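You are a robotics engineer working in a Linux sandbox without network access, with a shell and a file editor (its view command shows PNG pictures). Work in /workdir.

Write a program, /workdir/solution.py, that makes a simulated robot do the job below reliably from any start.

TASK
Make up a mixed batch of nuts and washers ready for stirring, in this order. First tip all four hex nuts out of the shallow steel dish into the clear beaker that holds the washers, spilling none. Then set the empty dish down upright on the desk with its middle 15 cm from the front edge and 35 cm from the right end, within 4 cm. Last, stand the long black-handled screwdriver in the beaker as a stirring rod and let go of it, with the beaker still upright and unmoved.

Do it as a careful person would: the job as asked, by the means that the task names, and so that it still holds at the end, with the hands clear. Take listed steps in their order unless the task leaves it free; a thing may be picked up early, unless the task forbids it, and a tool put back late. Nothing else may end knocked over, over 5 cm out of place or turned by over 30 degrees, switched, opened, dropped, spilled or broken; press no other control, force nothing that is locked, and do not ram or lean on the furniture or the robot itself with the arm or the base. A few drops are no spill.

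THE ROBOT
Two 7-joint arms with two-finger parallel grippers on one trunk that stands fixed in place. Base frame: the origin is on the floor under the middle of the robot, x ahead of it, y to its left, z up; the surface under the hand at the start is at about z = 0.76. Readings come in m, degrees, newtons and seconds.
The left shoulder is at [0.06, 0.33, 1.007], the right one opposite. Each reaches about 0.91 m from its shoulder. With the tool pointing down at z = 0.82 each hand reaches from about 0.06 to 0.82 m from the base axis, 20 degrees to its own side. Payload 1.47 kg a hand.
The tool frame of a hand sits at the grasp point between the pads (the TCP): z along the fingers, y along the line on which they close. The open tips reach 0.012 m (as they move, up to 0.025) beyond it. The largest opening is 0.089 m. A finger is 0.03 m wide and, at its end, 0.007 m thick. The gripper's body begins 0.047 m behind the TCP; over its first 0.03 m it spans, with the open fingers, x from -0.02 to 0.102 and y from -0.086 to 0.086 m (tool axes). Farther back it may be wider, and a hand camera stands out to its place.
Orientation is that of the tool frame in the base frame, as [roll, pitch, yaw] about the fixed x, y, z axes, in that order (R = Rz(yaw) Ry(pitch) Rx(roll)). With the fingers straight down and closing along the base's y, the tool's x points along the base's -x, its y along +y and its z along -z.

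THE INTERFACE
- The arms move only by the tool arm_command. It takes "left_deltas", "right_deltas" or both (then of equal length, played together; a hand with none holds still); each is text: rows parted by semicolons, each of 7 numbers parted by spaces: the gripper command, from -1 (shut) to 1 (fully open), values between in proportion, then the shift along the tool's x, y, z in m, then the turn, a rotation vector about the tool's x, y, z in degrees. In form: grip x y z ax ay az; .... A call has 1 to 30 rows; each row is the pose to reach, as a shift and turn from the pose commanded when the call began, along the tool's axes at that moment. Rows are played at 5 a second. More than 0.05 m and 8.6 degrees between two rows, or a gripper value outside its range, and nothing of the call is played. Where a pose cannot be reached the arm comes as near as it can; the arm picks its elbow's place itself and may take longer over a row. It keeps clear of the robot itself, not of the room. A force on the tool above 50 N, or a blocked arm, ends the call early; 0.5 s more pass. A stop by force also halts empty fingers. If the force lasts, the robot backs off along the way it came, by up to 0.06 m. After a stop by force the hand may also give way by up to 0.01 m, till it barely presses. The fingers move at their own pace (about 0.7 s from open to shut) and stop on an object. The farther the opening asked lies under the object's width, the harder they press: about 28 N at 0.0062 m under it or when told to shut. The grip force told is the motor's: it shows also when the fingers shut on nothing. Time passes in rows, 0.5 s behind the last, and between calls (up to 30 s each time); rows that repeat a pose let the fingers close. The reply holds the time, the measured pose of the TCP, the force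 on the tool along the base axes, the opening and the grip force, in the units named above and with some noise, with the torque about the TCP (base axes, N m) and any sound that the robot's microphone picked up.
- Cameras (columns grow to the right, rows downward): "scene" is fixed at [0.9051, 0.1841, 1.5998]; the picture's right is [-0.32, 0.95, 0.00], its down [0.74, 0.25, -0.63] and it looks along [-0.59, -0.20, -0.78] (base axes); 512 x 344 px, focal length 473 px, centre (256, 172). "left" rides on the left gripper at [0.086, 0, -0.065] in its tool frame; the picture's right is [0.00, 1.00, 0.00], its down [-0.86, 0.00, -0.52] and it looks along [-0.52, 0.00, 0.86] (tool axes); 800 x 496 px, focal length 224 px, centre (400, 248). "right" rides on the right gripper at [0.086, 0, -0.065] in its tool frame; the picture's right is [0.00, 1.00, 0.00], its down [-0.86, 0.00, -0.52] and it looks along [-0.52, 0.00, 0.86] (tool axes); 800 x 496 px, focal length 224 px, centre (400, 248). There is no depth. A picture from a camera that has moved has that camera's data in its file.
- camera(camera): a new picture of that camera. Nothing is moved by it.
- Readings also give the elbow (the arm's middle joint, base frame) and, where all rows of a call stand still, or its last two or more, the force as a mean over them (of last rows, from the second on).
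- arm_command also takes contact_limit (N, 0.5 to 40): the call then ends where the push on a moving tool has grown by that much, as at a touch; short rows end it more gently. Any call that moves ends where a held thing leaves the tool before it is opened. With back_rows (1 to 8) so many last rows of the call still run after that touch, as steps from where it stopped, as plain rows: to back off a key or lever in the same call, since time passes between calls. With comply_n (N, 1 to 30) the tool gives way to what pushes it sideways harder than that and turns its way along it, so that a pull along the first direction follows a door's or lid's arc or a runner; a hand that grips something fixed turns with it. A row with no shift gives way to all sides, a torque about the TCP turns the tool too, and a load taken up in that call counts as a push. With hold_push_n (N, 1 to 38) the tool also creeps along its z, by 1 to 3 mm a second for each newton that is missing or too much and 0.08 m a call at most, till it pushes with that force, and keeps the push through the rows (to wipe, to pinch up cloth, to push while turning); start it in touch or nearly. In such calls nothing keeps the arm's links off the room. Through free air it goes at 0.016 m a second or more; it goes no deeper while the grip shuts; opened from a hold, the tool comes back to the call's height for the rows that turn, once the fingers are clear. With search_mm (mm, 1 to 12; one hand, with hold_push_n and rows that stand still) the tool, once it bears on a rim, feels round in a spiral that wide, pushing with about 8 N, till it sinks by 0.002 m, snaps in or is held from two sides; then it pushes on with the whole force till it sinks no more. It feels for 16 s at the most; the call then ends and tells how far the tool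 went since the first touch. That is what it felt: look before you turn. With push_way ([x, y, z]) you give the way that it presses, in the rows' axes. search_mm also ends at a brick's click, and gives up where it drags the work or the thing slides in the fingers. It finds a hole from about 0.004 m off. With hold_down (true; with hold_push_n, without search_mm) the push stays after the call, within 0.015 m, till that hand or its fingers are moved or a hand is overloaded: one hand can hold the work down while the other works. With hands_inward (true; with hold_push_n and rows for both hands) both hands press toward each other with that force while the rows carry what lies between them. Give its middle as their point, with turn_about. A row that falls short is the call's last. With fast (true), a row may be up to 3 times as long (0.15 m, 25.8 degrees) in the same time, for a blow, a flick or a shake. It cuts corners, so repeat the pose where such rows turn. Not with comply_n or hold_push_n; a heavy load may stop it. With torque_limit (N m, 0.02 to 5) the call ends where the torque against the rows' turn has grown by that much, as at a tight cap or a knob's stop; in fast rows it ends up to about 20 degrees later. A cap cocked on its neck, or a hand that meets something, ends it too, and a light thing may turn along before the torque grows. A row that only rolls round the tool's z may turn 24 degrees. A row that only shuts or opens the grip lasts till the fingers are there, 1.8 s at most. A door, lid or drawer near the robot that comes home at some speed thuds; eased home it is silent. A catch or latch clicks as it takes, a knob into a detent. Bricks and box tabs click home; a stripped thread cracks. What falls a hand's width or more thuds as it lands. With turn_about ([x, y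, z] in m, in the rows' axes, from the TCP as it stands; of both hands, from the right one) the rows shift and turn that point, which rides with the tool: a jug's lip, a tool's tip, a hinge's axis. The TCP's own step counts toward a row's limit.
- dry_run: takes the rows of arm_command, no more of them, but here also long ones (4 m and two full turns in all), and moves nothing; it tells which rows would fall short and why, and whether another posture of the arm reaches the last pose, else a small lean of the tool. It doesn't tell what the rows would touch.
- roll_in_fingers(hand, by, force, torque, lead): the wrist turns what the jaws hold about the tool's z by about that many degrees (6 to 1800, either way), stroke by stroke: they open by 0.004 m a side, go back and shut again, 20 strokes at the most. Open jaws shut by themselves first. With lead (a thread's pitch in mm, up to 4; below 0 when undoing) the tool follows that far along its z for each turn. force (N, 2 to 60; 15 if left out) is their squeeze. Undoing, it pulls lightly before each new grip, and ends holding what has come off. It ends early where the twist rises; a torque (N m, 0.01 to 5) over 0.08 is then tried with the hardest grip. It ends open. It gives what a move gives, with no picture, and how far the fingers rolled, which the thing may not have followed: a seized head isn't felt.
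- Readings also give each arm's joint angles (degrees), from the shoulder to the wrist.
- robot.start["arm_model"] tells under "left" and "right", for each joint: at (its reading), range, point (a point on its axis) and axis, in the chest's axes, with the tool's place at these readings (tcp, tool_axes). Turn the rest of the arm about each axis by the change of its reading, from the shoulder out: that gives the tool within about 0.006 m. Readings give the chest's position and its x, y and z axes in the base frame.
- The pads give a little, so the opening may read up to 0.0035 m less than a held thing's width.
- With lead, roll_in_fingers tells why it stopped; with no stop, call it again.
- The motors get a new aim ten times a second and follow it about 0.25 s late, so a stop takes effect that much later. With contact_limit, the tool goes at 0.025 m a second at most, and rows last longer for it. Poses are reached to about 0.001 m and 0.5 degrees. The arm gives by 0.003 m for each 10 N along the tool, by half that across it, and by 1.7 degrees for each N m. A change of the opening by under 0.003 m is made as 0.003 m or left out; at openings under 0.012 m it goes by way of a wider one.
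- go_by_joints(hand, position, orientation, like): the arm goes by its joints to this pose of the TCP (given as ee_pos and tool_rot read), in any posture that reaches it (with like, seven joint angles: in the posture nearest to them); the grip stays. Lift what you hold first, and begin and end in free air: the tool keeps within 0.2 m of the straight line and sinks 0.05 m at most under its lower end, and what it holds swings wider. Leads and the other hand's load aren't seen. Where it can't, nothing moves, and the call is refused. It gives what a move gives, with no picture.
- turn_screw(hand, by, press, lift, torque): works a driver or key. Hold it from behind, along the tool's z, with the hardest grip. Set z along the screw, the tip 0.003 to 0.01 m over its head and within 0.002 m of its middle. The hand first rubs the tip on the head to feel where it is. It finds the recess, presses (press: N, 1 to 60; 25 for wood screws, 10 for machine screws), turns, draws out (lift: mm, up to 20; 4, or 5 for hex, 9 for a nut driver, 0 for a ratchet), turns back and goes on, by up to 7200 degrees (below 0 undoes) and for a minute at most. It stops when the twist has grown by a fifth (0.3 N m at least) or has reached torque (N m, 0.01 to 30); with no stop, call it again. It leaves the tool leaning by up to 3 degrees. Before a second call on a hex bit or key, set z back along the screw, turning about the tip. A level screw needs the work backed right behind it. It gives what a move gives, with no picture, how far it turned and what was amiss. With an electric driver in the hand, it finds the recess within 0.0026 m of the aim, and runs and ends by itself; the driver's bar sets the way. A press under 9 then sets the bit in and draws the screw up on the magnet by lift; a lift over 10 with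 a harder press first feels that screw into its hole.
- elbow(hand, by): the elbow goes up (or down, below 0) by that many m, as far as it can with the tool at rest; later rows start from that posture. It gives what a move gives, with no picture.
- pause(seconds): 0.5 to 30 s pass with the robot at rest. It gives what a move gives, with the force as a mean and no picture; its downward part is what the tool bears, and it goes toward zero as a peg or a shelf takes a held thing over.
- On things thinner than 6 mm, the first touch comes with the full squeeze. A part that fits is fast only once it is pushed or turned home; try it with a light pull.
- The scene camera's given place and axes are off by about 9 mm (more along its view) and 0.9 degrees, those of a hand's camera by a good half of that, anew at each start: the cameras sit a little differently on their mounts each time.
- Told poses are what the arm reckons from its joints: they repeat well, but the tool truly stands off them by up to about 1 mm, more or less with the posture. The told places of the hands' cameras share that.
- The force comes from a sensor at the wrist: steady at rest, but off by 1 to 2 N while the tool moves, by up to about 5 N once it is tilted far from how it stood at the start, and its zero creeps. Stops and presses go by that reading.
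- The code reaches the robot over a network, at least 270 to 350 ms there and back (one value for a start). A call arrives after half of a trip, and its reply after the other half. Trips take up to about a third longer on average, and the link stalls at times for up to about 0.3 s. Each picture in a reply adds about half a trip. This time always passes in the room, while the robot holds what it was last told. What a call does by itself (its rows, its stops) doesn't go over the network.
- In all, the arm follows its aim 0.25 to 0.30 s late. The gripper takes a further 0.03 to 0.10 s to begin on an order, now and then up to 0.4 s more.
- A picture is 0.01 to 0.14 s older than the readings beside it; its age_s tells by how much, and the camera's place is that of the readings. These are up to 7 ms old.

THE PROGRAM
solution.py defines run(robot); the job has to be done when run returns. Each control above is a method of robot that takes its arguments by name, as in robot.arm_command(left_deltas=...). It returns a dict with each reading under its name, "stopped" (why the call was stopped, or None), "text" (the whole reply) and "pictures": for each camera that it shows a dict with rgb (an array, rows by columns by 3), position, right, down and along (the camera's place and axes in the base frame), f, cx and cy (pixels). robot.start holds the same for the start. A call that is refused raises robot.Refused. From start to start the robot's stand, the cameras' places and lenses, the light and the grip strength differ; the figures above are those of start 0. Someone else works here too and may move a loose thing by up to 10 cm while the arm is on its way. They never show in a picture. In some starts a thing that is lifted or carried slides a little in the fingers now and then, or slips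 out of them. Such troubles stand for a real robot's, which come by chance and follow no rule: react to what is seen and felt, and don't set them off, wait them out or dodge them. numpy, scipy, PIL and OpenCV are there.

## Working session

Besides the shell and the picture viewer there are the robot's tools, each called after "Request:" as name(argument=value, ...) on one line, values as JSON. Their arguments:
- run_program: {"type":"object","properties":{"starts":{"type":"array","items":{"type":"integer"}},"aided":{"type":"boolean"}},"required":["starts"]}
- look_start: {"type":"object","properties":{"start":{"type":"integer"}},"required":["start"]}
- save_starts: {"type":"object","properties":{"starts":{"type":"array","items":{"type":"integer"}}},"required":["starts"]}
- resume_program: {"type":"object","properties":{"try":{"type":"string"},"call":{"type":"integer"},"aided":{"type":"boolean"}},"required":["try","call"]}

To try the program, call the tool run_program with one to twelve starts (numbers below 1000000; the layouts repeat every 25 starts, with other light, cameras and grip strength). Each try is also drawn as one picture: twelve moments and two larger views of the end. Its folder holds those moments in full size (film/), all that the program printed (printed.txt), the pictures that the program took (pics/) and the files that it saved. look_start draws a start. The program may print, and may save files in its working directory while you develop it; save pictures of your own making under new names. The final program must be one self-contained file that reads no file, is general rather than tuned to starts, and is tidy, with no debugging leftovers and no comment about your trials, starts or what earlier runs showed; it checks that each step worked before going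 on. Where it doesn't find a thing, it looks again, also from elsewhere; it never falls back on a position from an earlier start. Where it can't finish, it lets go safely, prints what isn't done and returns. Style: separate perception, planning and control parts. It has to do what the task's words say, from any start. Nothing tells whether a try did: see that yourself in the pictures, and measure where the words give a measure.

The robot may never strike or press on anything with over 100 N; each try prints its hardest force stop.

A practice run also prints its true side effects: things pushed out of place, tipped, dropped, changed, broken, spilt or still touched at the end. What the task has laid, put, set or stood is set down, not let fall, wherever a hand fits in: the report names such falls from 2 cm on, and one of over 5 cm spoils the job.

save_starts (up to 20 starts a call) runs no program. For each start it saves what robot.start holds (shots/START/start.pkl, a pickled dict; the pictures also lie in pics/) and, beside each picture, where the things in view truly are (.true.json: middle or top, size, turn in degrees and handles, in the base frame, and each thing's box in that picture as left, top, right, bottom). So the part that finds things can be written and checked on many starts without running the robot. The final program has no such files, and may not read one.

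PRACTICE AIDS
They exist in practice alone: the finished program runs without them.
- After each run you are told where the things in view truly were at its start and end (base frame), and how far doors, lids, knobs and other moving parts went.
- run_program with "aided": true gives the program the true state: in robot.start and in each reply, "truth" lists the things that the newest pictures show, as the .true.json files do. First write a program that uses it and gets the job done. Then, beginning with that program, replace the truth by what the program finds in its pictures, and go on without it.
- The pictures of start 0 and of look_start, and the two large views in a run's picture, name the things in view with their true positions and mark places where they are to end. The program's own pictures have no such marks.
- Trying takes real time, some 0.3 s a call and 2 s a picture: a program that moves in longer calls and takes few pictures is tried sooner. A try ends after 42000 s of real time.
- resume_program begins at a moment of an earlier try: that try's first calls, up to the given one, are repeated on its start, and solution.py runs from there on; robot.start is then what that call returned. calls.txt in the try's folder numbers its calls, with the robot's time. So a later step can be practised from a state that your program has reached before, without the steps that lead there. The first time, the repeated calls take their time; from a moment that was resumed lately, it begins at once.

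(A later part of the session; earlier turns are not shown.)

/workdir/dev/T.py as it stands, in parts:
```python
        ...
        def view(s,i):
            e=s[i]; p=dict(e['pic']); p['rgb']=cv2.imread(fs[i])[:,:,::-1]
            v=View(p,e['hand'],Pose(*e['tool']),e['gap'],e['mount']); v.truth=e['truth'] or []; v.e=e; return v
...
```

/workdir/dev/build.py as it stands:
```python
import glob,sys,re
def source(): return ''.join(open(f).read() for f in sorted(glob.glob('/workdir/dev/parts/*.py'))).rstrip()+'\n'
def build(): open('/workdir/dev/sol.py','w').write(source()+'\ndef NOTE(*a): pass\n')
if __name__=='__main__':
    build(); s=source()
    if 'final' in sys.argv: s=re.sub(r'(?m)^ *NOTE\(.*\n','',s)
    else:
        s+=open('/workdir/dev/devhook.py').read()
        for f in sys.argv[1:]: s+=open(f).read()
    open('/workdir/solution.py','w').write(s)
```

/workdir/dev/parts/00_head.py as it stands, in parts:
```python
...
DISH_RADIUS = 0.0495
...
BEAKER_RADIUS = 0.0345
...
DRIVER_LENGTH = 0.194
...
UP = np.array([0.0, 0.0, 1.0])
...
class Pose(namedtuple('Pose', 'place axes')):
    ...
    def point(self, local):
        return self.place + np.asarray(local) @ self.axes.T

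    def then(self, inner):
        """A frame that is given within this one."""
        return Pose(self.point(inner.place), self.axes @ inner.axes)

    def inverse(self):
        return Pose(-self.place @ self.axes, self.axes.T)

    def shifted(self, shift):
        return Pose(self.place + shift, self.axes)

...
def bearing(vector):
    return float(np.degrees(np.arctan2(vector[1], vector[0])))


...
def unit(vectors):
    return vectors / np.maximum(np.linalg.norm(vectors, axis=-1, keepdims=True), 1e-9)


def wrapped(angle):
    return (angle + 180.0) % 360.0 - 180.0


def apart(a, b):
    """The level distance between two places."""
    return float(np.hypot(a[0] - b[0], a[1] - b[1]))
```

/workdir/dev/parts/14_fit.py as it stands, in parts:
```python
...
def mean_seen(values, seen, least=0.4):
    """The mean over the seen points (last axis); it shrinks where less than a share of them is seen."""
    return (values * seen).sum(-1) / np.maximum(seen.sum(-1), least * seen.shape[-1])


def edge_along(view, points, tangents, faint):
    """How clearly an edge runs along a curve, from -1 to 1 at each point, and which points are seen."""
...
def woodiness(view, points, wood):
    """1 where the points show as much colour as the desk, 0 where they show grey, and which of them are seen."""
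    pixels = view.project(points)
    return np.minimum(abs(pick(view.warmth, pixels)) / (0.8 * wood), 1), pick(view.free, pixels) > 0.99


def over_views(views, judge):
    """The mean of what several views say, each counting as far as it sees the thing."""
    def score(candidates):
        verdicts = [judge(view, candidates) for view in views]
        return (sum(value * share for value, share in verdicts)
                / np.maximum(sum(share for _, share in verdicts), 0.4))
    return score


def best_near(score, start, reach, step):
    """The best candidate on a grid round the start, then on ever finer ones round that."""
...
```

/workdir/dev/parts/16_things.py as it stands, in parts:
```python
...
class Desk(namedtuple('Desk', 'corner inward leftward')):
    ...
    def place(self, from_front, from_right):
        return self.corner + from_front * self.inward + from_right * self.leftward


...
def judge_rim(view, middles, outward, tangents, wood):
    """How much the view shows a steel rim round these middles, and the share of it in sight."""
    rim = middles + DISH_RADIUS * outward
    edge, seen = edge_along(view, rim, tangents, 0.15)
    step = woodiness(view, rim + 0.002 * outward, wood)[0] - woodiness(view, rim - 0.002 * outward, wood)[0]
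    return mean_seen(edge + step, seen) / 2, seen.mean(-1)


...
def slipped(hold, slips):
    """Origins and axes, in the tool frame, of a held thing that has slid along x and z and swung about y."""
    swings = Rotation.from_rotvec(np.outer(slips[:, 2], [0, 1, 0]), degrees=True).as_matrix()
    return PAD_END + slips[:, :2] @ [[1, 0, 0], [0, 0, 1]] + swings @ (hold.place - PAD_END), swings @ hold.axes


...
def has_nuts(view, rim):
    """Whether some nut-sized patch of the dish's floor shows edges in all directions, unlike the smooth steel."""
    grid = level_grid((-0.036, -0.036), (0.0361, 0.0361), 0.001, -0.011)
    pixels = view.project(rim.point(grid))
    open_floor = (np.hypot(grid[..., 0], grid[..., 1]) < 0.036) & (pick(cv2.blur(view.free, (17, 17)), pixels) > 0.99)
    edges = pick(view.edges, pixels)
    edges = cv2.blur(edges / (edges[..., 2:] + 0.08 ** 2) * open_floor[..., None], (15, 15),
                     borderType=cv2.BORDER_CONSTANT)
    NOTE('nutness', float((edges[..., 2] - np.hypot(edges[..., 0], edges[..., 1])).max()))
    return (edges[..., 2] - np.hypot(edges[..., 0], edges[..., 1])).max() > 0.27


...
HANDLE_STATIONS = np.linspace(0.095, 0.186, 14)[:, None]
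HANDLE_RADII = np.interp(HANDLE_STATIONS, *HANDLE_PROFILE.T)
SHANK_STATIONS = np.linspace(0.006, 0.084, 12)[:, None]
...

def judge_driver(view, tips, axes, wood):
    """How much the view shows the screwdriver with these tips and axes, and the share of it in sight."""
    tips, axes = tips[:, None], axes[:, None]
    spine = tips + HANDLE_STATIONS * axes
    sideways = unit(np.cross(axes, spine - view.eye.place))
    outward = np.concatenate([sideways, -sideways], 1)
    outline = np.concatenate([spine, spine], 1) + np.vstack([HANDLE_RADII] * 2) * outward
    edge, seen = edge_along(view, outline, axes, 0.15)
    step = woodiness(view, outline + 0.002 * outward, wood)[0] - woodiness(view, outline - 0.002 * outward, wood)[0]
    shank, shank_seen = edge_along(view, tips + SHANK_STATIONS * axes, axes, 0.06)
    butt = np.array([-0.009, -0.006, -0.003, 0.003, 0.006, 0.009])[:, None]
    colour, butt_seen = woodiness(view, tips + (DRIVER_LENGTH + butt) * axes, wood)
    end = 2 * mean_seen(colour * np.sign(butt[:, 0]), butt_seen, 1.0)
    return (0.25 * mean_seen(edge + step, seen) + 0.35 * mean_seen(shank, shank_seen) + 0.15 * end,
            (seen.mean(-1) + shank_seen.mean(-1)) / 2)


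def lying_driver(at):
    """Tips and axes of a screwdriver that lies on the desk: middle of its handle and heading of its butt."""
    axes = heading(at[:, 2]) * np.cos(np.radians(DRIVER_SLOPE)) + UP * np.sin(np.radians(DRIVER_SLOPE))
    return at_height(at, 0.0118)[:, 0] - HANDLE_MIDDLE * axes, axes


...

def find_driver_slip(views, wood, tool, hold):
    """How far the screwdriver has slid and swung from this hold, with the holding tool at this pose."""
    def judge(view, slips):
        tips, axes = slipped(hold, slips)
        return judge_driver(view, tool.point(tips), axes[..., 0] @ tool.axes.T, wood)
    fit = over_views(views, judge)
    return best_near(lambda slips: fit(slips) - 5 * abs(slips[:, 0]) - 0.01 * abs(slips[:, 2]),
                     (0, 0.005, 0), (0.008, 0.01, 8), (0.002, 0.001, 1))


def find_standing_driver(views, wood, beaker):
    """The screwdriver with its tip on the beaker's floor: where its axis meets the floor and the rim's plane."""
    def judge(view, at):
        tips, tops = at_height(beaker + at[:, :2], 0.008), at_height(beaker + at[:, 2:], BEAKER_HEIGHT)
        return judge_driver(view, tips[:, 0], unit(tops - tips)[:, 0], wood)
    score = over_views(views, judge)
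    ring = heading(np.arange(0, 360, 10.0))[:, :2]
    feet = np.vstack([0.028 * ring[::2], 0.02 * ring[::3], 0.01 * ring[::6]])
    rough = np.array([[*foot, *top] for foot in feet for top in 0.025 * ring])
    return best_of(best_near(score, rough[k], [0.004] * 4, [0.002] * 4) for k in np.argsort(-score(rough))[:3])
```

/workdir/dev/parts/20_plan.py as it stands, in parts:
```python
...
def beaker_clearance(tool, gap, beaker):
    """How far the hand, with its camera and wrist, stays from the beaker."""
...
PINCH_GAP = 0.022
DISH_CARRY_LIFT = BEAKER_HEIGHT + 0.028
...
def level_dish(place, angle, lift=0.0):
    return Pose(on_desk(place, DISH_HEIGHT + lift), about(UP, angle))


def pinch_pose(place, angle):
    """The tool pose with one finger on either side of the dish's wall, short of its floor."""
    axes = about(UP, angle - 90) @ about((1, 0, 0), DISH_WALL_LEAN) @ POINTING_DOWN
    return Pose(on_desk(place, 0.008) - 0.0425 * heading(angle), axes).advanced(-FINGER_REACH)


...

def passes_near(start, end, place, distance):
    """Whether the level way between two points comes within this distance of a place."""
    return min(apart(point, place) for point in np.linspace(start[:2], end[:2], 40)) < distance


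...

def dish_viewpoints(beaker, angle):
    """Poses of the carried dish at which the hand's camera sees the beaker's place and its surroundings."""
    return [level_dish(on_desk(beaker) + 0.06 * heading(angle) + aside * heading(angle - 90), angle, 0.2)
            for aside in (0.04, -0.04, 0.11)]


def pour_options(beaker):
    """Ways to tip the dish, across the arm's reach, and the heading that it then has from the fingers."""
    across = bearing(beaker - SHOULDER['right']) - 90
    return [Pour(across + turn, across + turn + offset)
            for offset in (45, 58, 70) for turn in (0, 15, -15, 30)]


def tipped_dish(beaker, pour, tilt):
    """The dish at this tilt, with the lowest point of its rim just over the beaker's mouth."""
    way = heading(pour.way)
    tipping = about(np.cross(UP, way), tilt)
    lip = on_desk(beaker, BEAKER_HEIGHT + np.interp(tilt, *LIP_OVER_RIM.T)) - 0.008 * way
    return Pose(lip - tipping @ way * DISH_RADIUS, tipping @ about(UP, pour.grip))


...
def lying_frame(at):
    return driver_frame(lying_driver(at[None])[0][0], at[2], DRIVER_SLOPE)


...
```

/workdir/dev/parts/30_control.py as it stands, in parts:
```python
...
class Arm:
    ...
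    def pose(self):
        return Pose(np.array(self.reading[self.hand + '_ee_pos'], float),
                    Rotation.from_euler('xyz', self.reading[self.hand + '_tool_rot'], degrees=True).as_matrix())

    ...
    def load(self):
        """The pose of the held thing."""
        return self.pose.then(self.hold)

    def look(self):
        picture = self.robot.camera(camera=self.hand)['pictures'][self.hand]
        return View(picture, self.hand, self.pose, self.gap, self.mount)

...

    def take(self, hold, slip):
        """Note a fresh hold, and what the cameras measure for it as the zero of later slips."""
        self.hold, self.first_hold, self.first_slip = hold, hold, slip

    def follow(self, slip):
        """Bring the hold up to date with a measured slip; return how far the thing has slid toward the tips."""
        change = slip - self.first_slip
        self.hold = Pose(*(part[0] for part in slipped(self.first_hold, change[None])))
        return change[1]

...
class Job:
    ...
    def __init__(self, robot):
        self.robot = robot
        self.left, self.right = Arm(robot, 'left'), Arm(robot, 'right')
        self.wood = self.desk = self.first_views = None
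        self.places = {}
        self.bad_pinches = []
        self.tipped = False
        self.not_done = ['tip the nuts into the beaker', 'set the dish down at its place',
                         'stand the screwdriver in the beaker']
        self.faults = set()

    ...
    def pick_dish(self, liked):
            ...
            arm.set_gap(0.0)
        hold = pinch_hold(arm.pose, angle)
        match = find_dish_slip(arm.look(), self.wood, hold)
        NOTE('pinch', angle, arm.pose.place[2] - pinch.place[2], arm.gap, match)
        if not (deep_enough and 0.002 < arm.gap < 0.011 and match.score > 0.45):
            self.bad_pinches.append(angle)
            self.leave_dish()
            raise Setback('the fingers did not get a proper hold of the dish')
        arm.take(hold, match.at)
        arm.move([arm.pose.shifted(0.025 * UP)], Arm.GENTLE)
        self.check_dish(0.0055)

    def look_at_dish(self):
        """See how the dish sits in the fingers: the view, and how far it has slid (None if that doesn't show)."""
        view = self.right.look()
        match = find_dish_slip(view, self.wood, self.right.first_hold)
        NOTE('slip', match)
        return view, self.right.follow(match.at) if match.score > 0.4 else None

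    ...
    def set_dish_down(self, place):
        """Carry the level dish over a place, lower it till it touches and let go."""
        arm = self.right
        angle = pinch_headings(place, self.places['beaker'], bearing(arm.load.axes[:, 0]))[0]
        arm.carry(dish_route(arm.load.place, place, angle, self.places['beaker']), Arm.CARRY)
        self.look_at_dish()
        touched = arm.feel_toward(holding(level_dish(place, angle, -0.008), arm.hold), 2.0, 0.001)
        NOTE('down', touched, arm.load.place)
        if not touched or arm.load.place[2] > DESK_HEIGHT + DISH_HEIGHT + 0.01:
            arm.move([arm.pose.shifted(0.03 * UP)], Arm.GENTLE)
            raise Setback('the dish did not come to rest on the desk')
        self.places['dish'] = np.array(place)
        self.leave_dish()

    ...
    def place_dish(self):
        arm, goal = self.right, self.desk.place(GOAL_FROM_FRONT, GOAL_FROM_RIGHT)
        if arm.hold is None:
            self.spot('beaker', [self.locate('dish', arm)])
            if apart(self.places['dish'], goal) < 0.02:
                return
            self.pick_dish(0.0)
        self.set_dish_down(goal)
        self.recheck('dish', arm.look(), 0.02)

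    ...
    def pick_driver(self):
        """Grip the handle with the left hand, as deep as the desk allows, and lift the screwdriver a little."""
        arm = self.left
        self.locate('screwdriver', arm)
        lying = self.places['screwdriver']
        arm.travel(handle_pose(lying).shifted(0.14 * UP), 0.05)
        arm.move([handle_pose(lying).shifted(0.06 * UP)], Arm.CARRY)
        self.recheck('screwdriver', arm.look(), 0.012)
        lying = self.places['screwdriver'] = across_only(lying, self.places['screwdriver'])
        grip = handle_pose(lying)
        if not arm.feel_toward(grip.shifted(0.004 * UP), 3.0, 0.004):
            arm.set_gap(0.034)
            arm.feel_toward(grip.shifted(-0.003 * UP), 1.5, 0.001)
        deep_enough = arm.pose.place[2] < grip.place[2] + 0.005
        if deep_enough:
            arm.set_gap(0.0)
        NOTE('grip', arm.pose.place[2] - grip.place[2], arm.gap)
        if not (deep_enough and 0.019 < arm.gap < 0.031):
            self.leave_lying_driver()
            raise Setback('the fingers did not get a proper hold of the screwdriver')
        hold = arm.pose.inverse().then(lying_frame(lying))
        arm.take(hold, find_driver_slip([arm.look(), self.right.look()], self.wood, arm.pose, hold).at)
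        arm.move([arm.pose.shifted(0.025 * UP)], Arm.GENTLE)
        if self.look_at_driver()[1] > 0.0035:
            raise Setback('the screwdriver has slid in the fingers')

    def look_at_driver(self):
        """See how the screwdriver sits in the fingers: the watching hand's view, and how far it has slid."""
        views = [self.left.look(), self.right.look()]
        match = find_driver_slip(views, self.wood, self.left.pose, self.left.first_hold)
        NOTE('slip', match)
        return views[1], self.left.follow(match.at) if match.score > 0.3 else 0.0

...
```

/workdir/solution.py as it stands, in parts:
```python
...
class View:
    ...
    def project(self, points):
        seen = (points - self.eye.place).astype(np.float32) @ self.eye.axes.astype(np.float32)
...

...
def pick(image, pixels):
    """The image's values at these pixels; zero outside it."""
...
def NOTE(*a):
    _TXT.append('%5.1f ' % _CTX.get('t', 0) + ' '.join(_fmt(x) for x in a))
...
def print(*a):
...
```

View /workdir/tmp/a.png

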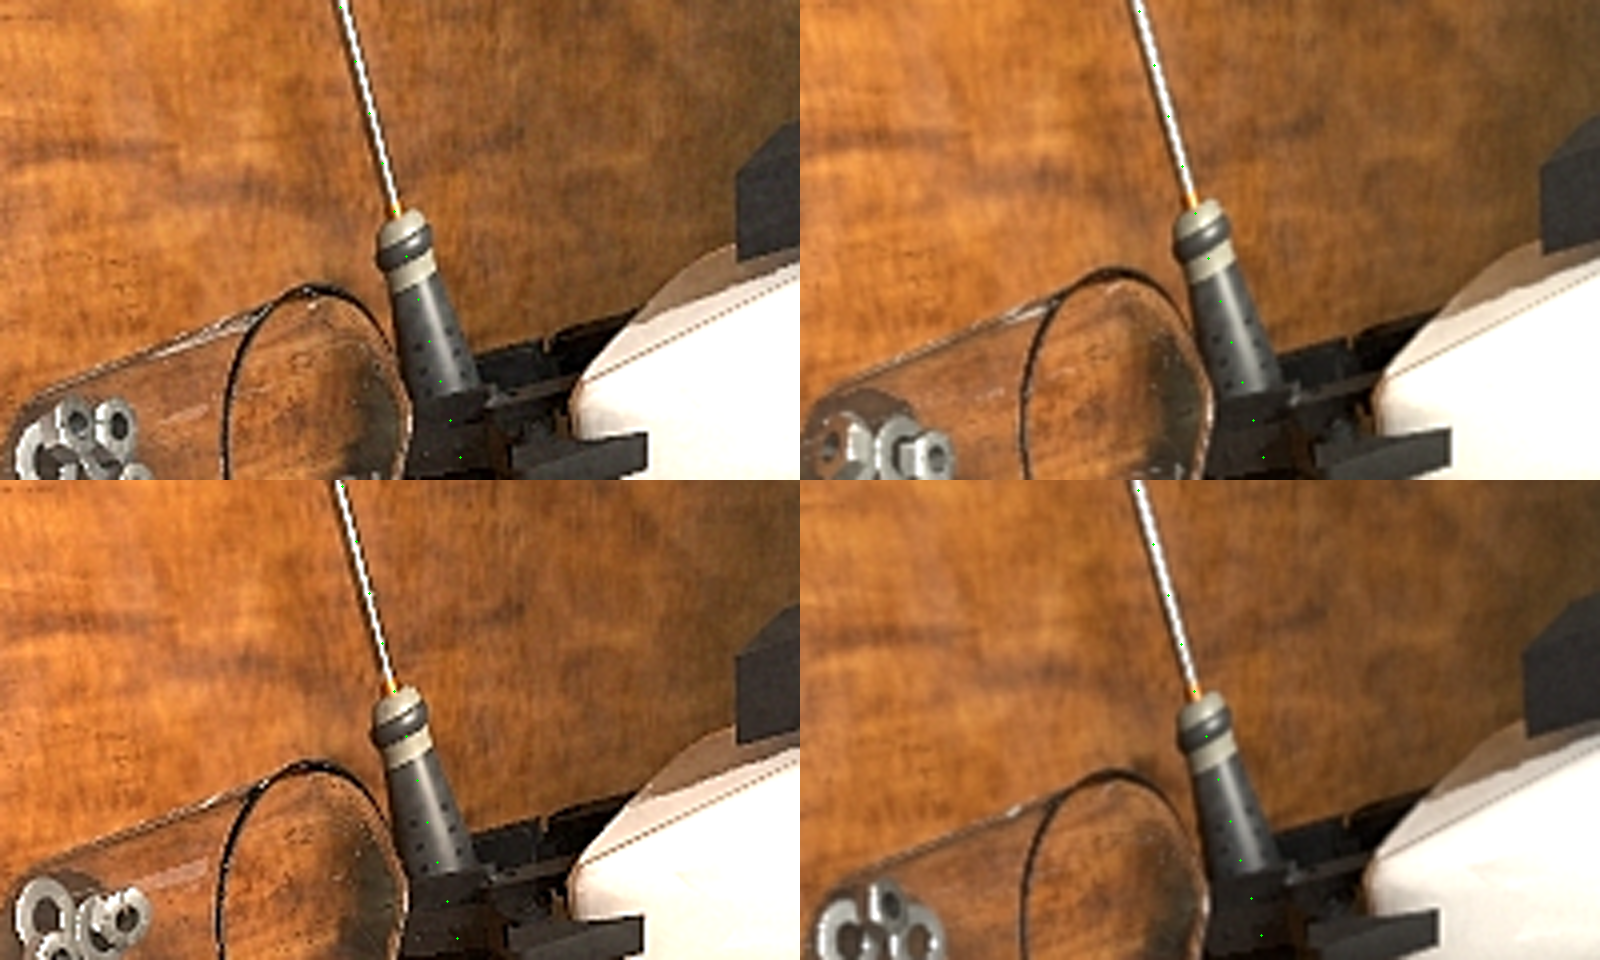

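```bash
cd /workdir/dev && python3 - <<'E'
import re
def sub(f,a,b):
    s=open(f).read(); assert s.count(a)==1,(f,a,s.count(a)); open(f,'w').write(s.replace(a,b))
T='parts/16_things.py'; P='parts/20_plan.py'; C='parts/30_control.py'
s=open(T).read()
a=s.index('def judge_driver('); b=s.index('def lying_driver')
s=s[:a]+'''def handle_outline(view, tips, axes):
    """Points on both sides of the handle as the view sees it, and the way outward from each."""
    spine = tips[:, None] + HANDLE_STATIONS * axes[:, None]
    sideways = unit(np.cross(axes[:, None], spine - view.eye.place))
    outward = np.concatenate([sideways, -sideways], 1)
    return np.concatenate([spine, spine], 1) + np.vstack([HANDLE_RADII] * 2) * outward, outward


def driver_edges(view, tips, axes):
    """How clearly edges run along the handle and along the shank, and the share of both in sight."""
    handle, handle_seen = edge_along(view, handle_outline(view, tips, axes)[0], axes[:, None], 0.15)
    shank, shank_seen = edge_along(view, tips[:, None] + SHANK_STATIONS * axes[:, None], axes[:, None], 0.06)
    return (mean_seen(handle, handle_seen), mean_seen(shank, shank_seen),
            (handle_seen.mean(-1) + shank_seen.mean(-1)) / 2)


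def judge_driver(view, tips, axes, wood):
    """How much the view shows the screwdriver before the desk with these tips and axes, and the share in sight."""
    handle, shank, share = driver_edges(view, tips, axes)
    step = mean_seen(*colour_step(view, *handle_outline(view, tips, axes), wood))
    beyond = np.array([-0.009, -0.006, -0.003, 0.003, 0.006, 0.009])[:, None]
    colour, seen = woodiness(view, tips[:, None] + (DRIVER_LENGTH + beyond) * axes[:, None], wood)
    butt = 2 * mean_seen(colour * np.sign(beyond[:, 0]), seen, 1.0)
    return 0.25 * (handle + step) + 0.35 * shank + 0.15 * butt, share


'''+s[b:]
a=s.index('def find_driver_slip('); b=s.index('def find_standing_driver')
s=s[:a]+'''def find_driver_slip(view, tool, hold):
    """How far the screwdriver has slid and swung from this hold, with the holding tool at this pose."""
    def score(slips):
        tips, axes = slipped(hold, slips)
        handle, shank, _ = driver_edges(view, tool.point(tips), axes[..., 0] @ tool.axes.T)
        return (handle + shank) / 2 - 0.003 * abs(slips[:, 2])
    return best_near(score, (0, 0.004, 0), (0, 0.008, 12), (0.001, 0.001, 1))


'''+s[b:]
open(T,'w').write(s)
sub(T,"""    step = woodiness(view, rim + 0.002 * outward, wood)[0] - woodiness(view, rim - 0.002 * outward, wood)[0]
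    return mean_seen(edge + step, seen) / 2, seen.mean(-1)""","""    return mean_seen(edge + colour_step(view, rim, outward, wood)[0], seen) / 2, seen.mean(-1)""")
sub(T,"""    NOTE('nutness', float((edges[..., 2] - np.hypot(edges[..., 0], edges[..., 1])).max()))
    return (edges[..., 2] - np.hypot(edges[..., 0], edges[..., 1])).max() > 0.27""","""    undirected = edges[..., 2] - np.hypot(edges[..., 0], edges[..., 1])
    NOTE('nutness', float(undirected.max()))
    return undirected.max() > 0.27""")
sub('parts/14_fit.py','''def over_views(''','''def colour_step(view, outline, outward, wood):
    """How much more like wood it is just outside an outline than just inside, and which of its points are seen."""
    outside, inside = (woodiness(view, outline + shift * outward, wood)[0] for shift in (0.002, -0.002))
    return outside - inside, pick(view.free, view.project(outline)) > 0.99


def over_views(''')
sub('parts/00_head.py','''def wrapped(angle):
    return (angle + 180.0) % 360.0 - 180.0


''','')
s=open(P).read()
a=s.index('def passes_near('); b=s.index('def dish_viewpoints')
s=s[:a]+'''def passing_lift(place, angle, beaker):
    """The least lift at which the pinched dish and the hand pass this place clear of the beaker."""
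    if apart(place, beaker) > DISH_RADIUS + BEAKER_RADIUS + 0.02:
        for lift in np.arange(0.035, DISH_CARRY_LIFT, 0.01):
            if beaker_clearance(pinch_pose(place, angle).shifted(lift * UP), PINCH_GAP, beaker) > 0.02:
                return lift
    return DISH_CARRY_LIFT


def dish_route(start, place, angle, beaker):
    """Poses of the level dish from this pose to just above a place, no higher than the beaker demands."""
    low = level_dish(place, angle, 0.015)
    if apart(start.place, place) < 0.02:
        return [low]
    count = int(apart(start.place, place) / 0.018) + 2
    stops = list(zip(np.linspace(start.place[:2], place[:2], count), np.linspace(bearing(start.axes[:, 0]), angle, count)))
    lifts = [passing_lift(*stop, beaker) for stop in stops]
    return [level_dish(*stop, max(lifts[max(k - 1, 0):k + 2])) for k, stop in enumerate(stops)] + [low]


'''+s[b:]
open(P,'w').write(s)
sub(C,"dish_route(arm.load.place, place,","dish_route(arm.load, place,")
sub(C,"def take(self, hold, slip):","def take(self, hold, slip=0.0):")
sub(C,"""        hold = arm.pose.inverse().then(lying_frame(lying))
        arm.take(hold, find_driver_slip([arm.look(), self.right.look()], self.wood, arm.pose, hold).at)
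""","""        arm.take(arm.pose.inverse().then(lying_frame(lying)))
""")
sub(C,"""        views = [self.left.look(), self.right.look()]
        match = find_driver_slip(views, self.wood, self.left.pose, self.left.first_hold)
        NOTE('slip', match)
        return views[1], self.left.follow(match.at) if match.score > 0.3 else 0.0""","""        view = self.right.look()
        match = find_driver_slip(view, self.left.pose, self.left.first_hold)
        NOTE('sdslip', match)
        return view, self.left.follow(match.at) if match.score > 0.25 else 0.0""")
sub(C,"        self.tipped = False\n","        self.tipped = self.dish_was_set_down = False\n")
sub(C,"        arm.take(hold, match.at)\n","        arm.take(hold, match.at)\n        self.dish_was_set_down = False\n")
sub(C,"        self.places['dish'] = np.array(place)\n","        self.places['dish'], self.dish_was_set_down = np.array(place), True\n")
sub(C,"if apart(self.places['dish'], goal) < 0.02:","if self.dish_was_set_down and apart(self.places['dish'], goal) < 0.02:")
E
cat > t_r.py <<'E'
from T import *
b=np.array([.57,.03]); p=pour_options(b)[0]; s=tipped_dish(b,p,0)
for f in dish_route(s,np.array([.52,-.2]),-10,b): print(f.place, round(bearing(f.axes[:,0])))
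E
python3 t_r.py; python3 build.py; python3 -c "import ast;ast.parse(open('/workdir/solution.py').read())"
```

```text
[0.537 0.077 0.902] -10
[0.536 0.06  0.902] -10
[0.535 0.042 0.902] -10
[0.534 0.025 0.902] -10
[0.533 0.008 0.902] -10
[ 0.532 -0.01   0.902] -10
[ 0.531 -0.027  0.902] -10
[ 0.529 -0.044  0.902] -10
[ 0.528 -0.062  0.902] -10
[ 0.527 -0.079  0.902] -10
[ 0.526 -0.096  0.814] -10
[ 0.525 -0.113  0.814] -10
[ 0.524 -0.131  0.814] -10
[ 0.523 -0.148  0.814] -10
[ 0.522 -0.165  0.814] -10
[ 0.521 -0.183  0.814] -10
[ 0.52  -0.2    0.814] -10
[ 0.52  -0.2    0.794] -10
```

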